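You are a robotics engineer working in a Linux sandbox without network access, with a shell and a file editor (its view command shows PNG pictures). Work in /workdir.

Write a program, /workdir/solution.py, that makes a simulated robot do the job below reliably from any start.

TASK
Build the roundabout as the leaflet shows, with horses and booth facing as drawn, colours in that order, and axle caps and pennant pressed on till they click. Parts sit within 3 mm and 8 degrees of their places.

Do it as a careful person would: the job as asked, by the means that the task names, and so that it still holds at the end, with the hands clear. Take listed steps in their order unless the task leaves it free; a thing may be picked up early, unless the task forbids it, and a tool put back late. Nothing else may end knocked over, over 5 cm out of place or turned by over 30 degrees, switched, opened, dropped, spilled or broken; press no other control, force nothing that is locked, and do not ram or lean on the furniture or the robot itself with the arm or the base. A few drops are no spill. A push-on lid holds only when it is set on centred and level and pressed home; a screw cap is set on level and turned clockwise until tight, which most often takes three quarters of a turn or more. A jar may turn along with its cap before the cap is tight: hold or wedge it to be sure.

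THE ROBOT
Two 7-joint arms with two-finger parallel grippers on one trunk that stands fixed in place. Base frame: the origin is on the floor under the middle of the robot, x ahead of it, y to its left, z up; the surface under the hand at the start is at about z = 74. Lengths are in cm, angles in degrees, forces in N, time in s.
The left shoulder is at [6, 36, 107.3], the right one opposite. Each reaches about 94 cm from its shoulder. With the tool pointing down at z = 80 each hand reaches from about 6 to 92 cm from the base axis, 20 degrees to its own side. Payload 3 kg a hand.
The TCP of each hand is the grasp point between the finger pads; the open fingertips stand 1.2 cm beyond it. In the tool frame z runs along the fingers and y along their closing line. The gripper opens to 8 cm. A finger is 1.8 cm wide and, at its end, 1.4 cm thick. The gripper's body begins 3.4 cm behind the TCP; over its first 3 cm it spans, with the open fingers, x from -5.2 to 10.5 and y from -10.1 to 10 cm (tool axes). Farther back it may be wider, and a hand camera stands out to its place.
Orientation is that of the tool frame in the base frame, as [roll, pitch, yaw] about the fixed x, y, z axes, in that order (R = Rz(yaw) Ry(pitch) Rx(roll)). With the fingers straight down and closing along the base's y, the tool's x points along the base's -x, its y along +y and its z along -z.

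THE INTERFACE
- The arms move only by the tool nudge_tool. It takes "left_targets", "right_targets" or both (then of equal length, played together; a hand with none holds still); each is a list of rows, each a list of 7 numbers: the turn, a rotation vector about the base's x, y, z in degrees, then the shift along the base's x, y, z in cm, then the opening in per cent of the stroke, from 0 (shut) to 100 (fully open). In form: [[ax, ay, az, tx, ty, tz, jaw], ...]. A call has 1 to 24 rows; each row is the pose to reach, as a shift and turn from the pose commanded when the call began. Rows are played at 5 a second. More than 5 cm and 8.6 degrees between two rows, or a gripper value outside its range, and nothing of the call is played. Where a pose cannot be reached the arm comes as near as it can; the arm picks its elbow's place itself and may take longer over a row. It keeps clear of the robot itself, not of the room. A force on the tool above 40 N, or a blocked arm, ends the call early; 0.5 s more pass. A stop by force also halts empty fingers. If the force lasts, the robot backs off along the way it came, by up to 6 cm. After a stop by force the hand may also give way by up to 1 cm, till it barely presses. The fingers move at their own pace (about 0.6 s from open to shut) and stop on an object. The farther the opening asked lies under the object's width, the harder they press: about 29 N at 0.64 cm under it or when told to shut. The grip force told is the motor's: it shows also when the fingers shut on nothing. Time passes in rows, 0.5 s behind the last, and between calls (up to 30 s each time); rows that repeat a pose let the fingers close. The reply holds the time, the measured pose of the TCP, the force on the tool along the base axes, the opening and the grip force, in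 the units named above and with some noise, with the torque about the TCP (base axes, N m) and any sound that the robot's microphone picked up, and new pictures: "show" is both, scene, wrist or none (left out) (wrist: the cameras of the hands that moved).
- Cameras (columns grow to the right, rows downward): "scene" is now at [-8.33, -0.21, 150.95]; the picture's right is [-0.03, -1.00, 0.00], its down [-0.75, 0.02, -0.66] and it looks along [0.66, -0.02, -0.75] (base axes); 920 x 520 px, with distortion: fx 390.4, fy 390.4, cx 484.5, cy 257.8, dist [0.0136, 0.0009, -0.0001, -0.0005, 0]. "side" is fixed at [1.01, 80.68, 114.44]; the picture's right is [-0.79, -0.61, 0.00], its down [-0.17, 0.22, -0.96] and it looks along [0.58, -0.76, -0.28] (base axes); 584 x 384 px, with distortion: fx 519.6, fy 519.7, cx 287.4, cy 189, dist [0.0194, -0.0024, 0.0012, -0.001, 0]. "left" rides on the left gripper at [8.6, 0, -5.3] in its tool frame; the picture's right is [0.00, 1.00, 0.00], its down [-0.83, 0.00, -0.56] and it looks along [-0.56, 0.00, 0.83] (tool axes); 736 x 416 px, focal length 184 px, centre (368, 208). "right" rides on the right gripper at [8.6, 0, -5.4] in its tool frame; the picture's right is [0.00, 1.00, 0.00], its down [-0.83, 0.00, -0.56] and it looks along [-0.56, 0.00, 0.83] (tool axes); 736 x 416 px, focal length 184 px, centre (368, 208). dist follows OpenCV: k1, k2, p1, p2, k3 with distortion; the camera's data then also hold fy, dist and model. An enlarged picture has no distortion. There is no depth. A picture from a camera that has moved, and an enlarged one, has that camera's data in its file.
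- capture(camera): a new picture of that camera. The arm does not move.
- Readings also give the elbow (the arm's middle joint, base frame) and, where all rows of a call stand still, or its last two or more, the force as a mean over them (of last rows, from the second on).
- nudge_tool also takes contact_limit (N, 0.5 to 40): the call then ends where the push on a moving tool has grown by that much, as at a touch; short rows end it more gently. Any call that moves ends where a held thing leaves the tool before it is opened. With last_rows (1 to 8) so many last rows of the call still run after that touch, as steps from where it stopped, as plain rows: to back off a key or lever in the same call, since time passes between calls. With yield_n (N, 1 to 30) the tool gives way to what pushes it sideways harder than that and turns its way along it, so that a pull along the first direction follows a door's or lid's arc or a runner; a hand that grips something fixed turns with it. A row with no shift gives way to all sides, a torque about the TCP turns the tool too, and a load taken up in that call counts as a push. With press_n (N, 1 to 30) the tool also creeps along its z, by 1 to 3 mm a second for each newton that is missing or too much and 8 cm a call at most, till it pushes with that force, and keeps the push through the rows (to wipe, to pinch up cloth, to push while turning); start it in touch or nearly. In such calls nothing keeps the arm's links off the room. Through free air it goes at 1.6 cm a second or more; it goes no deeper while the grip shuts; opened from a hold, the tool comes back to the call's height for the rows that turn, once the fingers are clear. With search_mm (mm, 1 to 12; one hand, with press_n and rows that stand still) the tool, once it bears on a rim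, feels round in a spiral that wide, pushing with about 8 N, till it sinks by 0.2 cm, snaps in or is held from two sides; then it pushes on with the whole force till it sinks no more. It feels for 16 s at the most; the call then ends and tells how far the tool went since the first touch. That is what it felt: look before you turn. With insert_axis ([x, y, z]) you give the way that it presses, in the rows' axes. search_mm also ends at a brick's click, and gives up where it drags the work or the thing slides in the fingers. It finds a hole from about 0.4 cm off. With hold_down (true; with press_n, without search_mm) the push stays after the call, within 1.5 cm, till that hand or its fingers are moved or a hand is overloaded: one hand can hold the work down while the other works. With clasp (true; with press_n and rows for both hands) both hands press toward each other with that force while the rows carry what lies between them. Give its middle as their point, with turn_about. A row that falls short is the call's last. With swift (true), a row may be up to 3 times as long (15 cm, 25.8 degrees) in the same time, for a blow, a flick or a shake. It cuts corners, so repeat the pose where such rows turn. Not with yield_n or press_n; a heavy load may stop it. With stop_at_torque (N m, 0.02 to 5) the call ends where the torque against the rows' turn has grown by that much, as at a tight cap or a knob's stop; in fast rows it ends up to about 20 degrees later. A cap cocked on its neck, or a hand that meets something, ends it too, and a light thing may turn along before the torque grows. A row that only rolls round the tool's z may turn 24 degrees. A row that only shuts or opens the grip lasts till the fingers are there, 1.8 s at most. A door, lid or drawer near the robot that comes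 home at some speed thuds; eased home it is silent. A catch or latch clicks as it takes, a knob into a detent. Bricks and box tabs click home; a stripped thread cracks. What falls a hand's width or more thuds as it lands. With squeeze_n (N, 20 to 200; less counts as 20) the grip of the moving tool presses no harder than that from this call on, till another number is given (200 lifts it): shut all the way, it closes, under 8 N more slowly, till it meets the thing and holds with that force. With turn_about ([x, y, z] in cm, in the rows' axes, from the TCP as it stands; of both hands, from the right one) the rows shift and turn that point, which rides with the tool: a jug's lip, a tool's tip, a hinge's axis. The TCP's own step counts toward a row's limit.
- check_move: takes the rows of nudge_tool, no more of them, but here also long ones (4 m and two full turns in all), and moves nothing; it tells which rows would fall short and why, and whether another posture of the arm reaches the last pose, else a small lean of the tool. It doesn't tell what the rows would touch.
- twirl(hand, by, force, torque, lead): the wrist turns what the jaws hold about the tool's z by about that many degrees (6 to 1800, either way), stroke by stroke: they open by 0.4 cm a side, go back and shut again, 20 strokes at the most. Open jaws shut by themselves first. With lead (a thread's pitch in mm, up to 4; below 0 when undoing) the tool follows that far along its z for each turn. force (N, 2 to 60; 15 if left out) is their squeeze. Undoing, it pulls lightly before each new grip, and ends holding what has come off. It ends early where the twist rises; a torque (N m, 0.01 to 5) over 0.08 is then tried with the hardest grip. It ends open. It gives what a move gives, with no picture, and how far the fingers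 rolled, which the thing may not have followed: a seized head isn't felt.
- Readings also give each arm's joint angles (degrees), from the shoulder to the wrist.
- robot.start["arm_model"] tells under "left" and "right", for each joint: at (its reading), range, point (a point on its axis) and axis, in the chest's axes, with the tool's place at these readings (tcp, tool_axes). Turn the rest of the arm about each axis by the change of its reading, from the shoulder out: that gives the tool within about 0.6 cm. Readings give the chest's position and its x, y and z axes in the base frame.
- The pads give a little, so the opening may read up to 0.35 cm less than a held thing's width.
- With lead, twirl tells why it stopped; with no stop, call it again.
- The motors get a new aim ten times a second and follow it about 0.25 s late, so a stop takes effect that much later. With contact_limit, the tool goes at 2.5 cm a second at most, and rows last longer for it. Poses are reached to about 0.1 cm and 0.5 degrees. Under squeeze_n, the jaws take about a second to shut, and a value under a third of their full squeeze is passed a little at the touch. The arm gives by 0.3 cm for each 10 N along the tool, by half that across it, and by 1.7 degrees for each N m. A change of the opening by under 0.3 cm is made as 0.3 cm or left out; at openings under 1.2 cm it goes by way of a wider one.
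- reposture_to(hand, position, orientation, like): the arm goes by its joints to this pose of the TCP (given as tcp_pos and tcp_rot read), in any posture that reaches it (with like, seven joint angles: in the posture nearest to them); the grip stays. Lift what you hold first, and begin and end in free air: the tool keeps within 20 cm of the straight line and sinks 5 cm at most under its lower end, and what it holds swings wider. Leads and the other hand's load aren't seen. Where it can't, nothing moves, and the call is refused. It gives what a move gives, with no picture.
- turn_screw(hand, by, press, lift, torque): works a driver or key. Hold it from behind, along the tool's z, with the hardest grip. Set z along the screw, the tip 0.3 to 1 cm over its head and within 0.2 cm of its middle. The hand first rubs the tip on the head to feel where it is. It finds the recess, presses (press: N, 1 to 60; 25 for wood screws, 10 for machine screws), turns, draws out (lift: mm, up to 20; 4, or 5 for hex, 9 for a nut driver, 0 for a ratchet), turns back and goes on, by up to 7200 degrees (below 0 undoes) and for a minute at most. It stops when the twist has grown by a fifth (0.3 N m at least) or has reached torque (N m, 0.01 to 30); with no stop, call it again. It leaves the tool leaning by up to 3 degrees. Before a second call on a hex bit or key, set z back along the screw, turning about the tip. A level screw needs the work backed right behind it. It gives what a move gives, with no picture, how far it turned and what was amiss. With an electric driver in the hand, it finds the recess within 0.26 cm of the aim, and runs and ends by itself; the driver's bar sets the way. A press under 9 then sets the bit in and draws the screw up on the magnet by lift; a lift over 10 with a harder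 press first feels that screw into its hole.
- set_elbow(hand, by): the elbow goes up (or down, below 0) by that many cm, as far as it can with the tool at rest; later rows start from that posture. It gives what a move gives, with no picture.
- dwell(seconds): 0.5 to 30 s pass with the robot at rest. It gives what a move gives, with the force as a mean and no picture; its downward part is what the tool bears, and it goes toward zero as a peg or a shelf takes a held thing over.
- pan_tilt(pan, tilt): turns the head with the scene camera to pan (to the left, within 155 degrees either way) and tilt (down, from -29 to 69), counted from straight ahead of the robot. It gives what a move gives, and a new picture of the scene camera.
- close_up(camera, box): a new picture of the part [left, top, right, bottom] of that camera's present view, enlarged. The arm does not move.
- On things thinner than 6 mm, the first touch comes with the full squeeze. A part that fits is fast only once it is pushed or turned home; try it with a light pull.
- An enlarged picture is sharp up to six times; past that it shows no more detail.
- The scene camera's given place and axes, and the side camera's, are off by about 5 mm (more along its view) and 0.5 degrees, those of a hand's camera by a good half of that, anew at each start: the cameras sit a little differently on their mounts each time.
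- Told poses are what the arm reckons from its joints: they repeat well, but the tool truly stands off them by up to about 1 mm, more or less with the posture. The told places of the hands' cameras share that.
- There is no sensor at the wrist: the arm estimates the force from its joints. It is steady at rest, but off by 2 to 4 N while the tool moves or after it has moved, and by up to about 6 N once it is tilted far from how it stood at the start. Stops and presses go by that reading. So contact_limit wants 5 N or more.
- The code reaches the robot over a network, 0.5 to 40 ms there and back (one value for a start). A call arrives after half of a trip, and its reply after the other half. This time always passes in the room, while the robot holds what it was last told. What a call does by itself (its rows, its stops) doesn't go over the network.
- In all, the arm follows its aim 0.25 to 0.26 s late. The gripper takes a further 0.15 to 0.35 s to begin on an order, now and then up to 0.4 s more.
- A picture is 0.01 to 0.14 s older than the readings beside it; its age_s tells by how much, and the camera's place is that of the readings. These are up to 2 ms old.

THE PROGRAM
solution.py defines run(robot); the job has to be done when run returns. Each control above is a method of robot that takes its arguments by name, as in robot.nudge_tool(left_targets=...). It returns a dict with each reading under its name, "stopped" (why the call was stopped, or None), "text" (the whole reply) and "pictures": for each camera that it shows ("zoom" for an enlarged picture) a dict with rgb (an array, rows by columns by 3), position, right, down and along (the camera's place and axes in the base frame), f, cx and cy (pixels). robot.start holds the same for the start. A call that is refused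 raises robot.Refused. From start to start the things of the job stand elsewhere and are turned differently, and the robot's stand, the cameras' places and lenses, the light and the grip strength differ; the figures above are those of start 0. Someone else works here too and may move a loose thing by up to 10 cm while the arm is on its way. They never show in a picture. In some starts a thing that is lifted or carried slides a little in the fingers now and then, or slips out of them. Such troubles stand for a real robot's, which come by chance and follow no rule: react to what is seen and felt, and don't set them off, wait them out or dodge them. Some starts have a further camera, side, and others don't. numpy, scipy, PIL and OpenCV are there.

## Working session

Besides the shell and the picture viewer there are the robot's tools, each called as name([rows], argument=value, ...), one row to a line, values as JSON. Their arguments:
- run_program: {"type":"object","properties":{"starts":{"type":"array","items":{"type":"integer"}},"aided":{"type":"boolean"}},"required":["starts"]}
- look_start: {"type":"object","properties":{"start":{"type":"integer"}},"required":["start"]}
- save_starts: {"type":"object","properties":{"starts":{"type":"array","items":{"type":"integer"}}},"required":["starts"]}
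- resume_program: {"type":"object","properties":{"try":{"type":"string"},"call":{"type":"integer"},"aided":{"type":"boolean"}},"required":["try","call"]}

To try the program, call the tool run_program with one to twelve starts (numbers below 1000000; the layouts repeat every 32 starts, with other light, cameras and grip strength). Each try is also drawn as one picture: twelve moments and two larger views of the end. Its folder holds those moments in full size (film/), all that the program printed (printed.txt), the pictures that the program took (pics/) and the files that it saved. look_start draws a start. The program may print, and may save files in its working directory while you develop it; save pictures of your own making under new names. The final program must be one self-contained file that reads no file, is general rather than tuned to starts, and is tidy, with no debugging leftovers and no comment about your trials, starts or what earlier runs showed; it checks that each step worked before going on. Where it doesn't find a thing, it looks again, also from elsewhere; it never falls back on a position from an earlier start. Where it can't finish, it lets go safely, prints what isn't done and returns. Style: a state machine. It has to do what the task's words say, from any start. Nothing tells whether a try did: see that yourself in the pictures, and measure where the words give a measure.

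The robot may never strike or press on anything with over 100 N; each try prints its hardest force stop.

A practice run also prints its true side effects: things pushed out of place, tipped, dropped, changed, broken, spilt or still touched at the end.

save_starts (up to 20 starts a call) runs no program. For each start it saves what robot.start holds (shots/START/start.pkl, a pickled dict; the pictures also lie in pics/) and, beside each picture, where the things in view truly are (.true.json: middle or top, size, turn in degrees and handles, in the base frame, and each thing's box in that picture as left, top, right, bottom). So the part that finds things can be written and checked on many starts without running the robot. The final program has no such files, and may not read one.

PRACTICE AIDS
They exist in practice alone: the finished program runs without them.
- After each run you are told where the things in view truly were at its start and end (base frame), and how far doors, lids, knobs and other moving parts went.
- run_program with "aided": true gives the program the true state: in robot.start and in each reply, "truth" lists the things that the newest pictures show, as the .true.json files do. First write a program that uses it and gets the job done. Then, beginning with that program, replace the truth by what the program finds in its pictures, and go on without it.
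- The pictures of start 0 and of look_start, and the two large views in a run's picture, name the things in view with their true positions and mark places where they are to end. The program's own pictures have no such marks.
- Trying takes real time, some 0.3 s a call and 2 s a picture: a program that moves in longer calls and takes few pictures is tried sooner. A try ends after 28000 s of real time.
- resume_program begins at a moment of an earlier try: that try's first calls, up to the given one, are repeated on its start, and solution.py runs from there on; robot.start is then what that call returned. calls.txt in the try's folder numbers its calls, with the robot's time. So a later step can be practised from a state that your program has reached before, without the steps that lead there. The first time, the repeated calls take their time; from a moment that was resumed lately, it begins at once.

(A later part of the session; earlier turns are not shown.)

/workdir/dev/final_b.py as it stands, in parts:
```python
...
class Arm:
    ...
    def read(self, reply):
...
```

View /workdir/dev/s1.png

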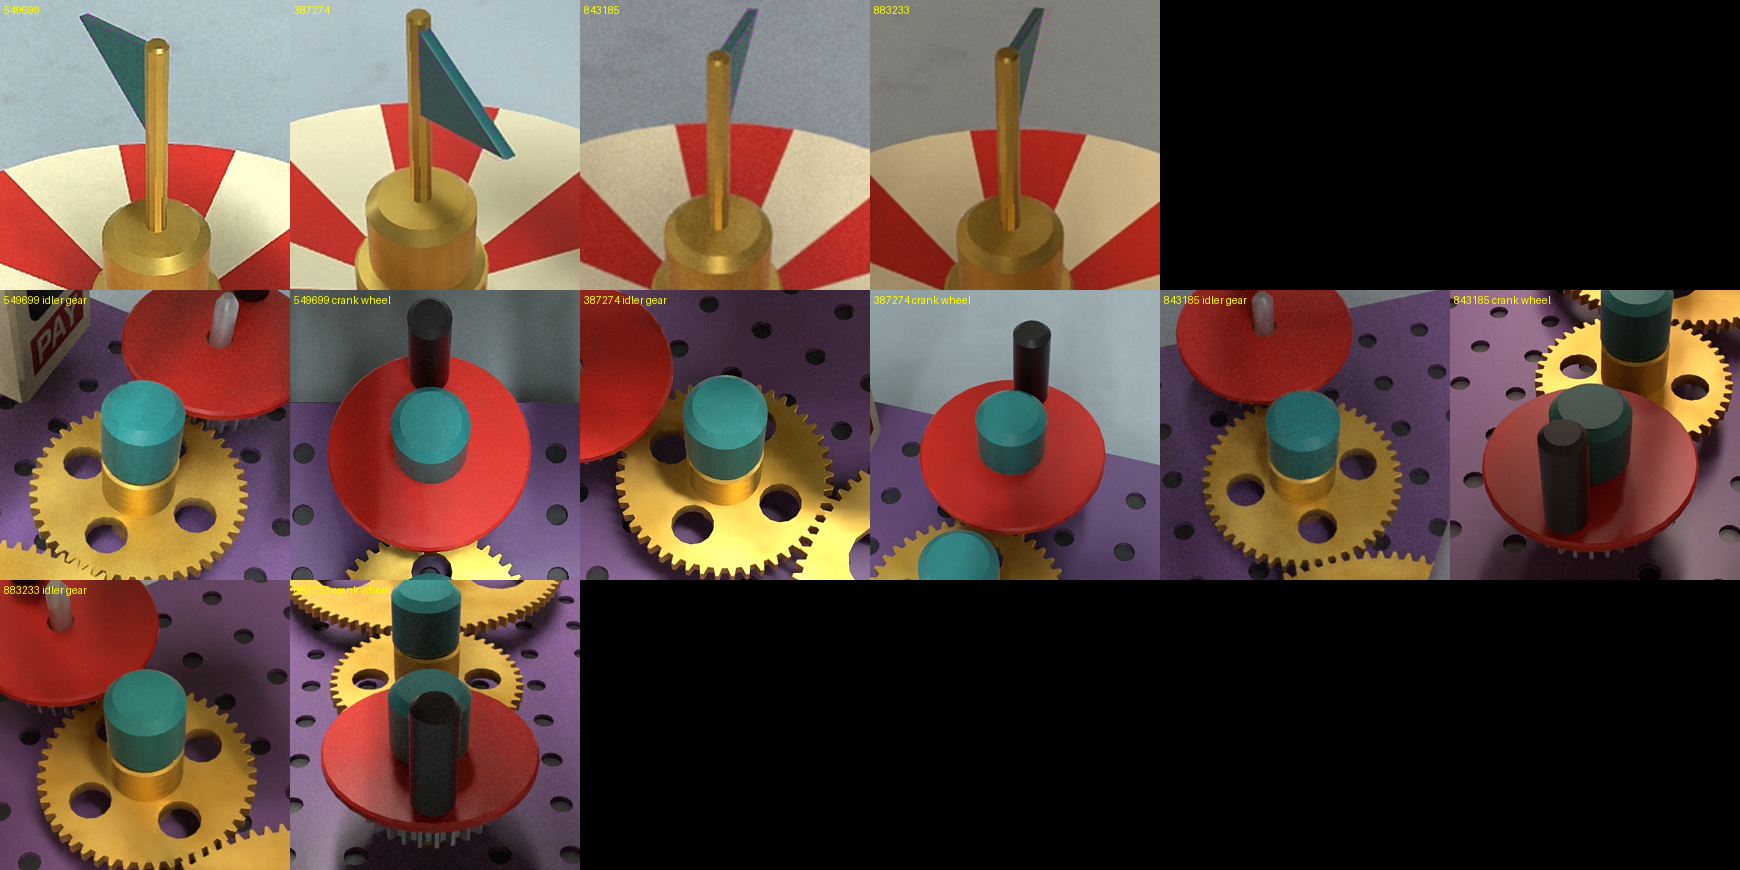

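```bash
cd /workdir && cmp solution.py dev/final_b.py && echo "identical to tested build" && python3 -c "import ast;ast.parse(open('solution.py').read());print('parses')" && wc -l solution.py && (grep -nE "open\(|pickle|imread|imwrite|np\.load|np\.save|truth" solution.py || echo "no file access / truth use")
```

```text
identical to tested build
parses
2433 solution.py
no file access / truth use
```

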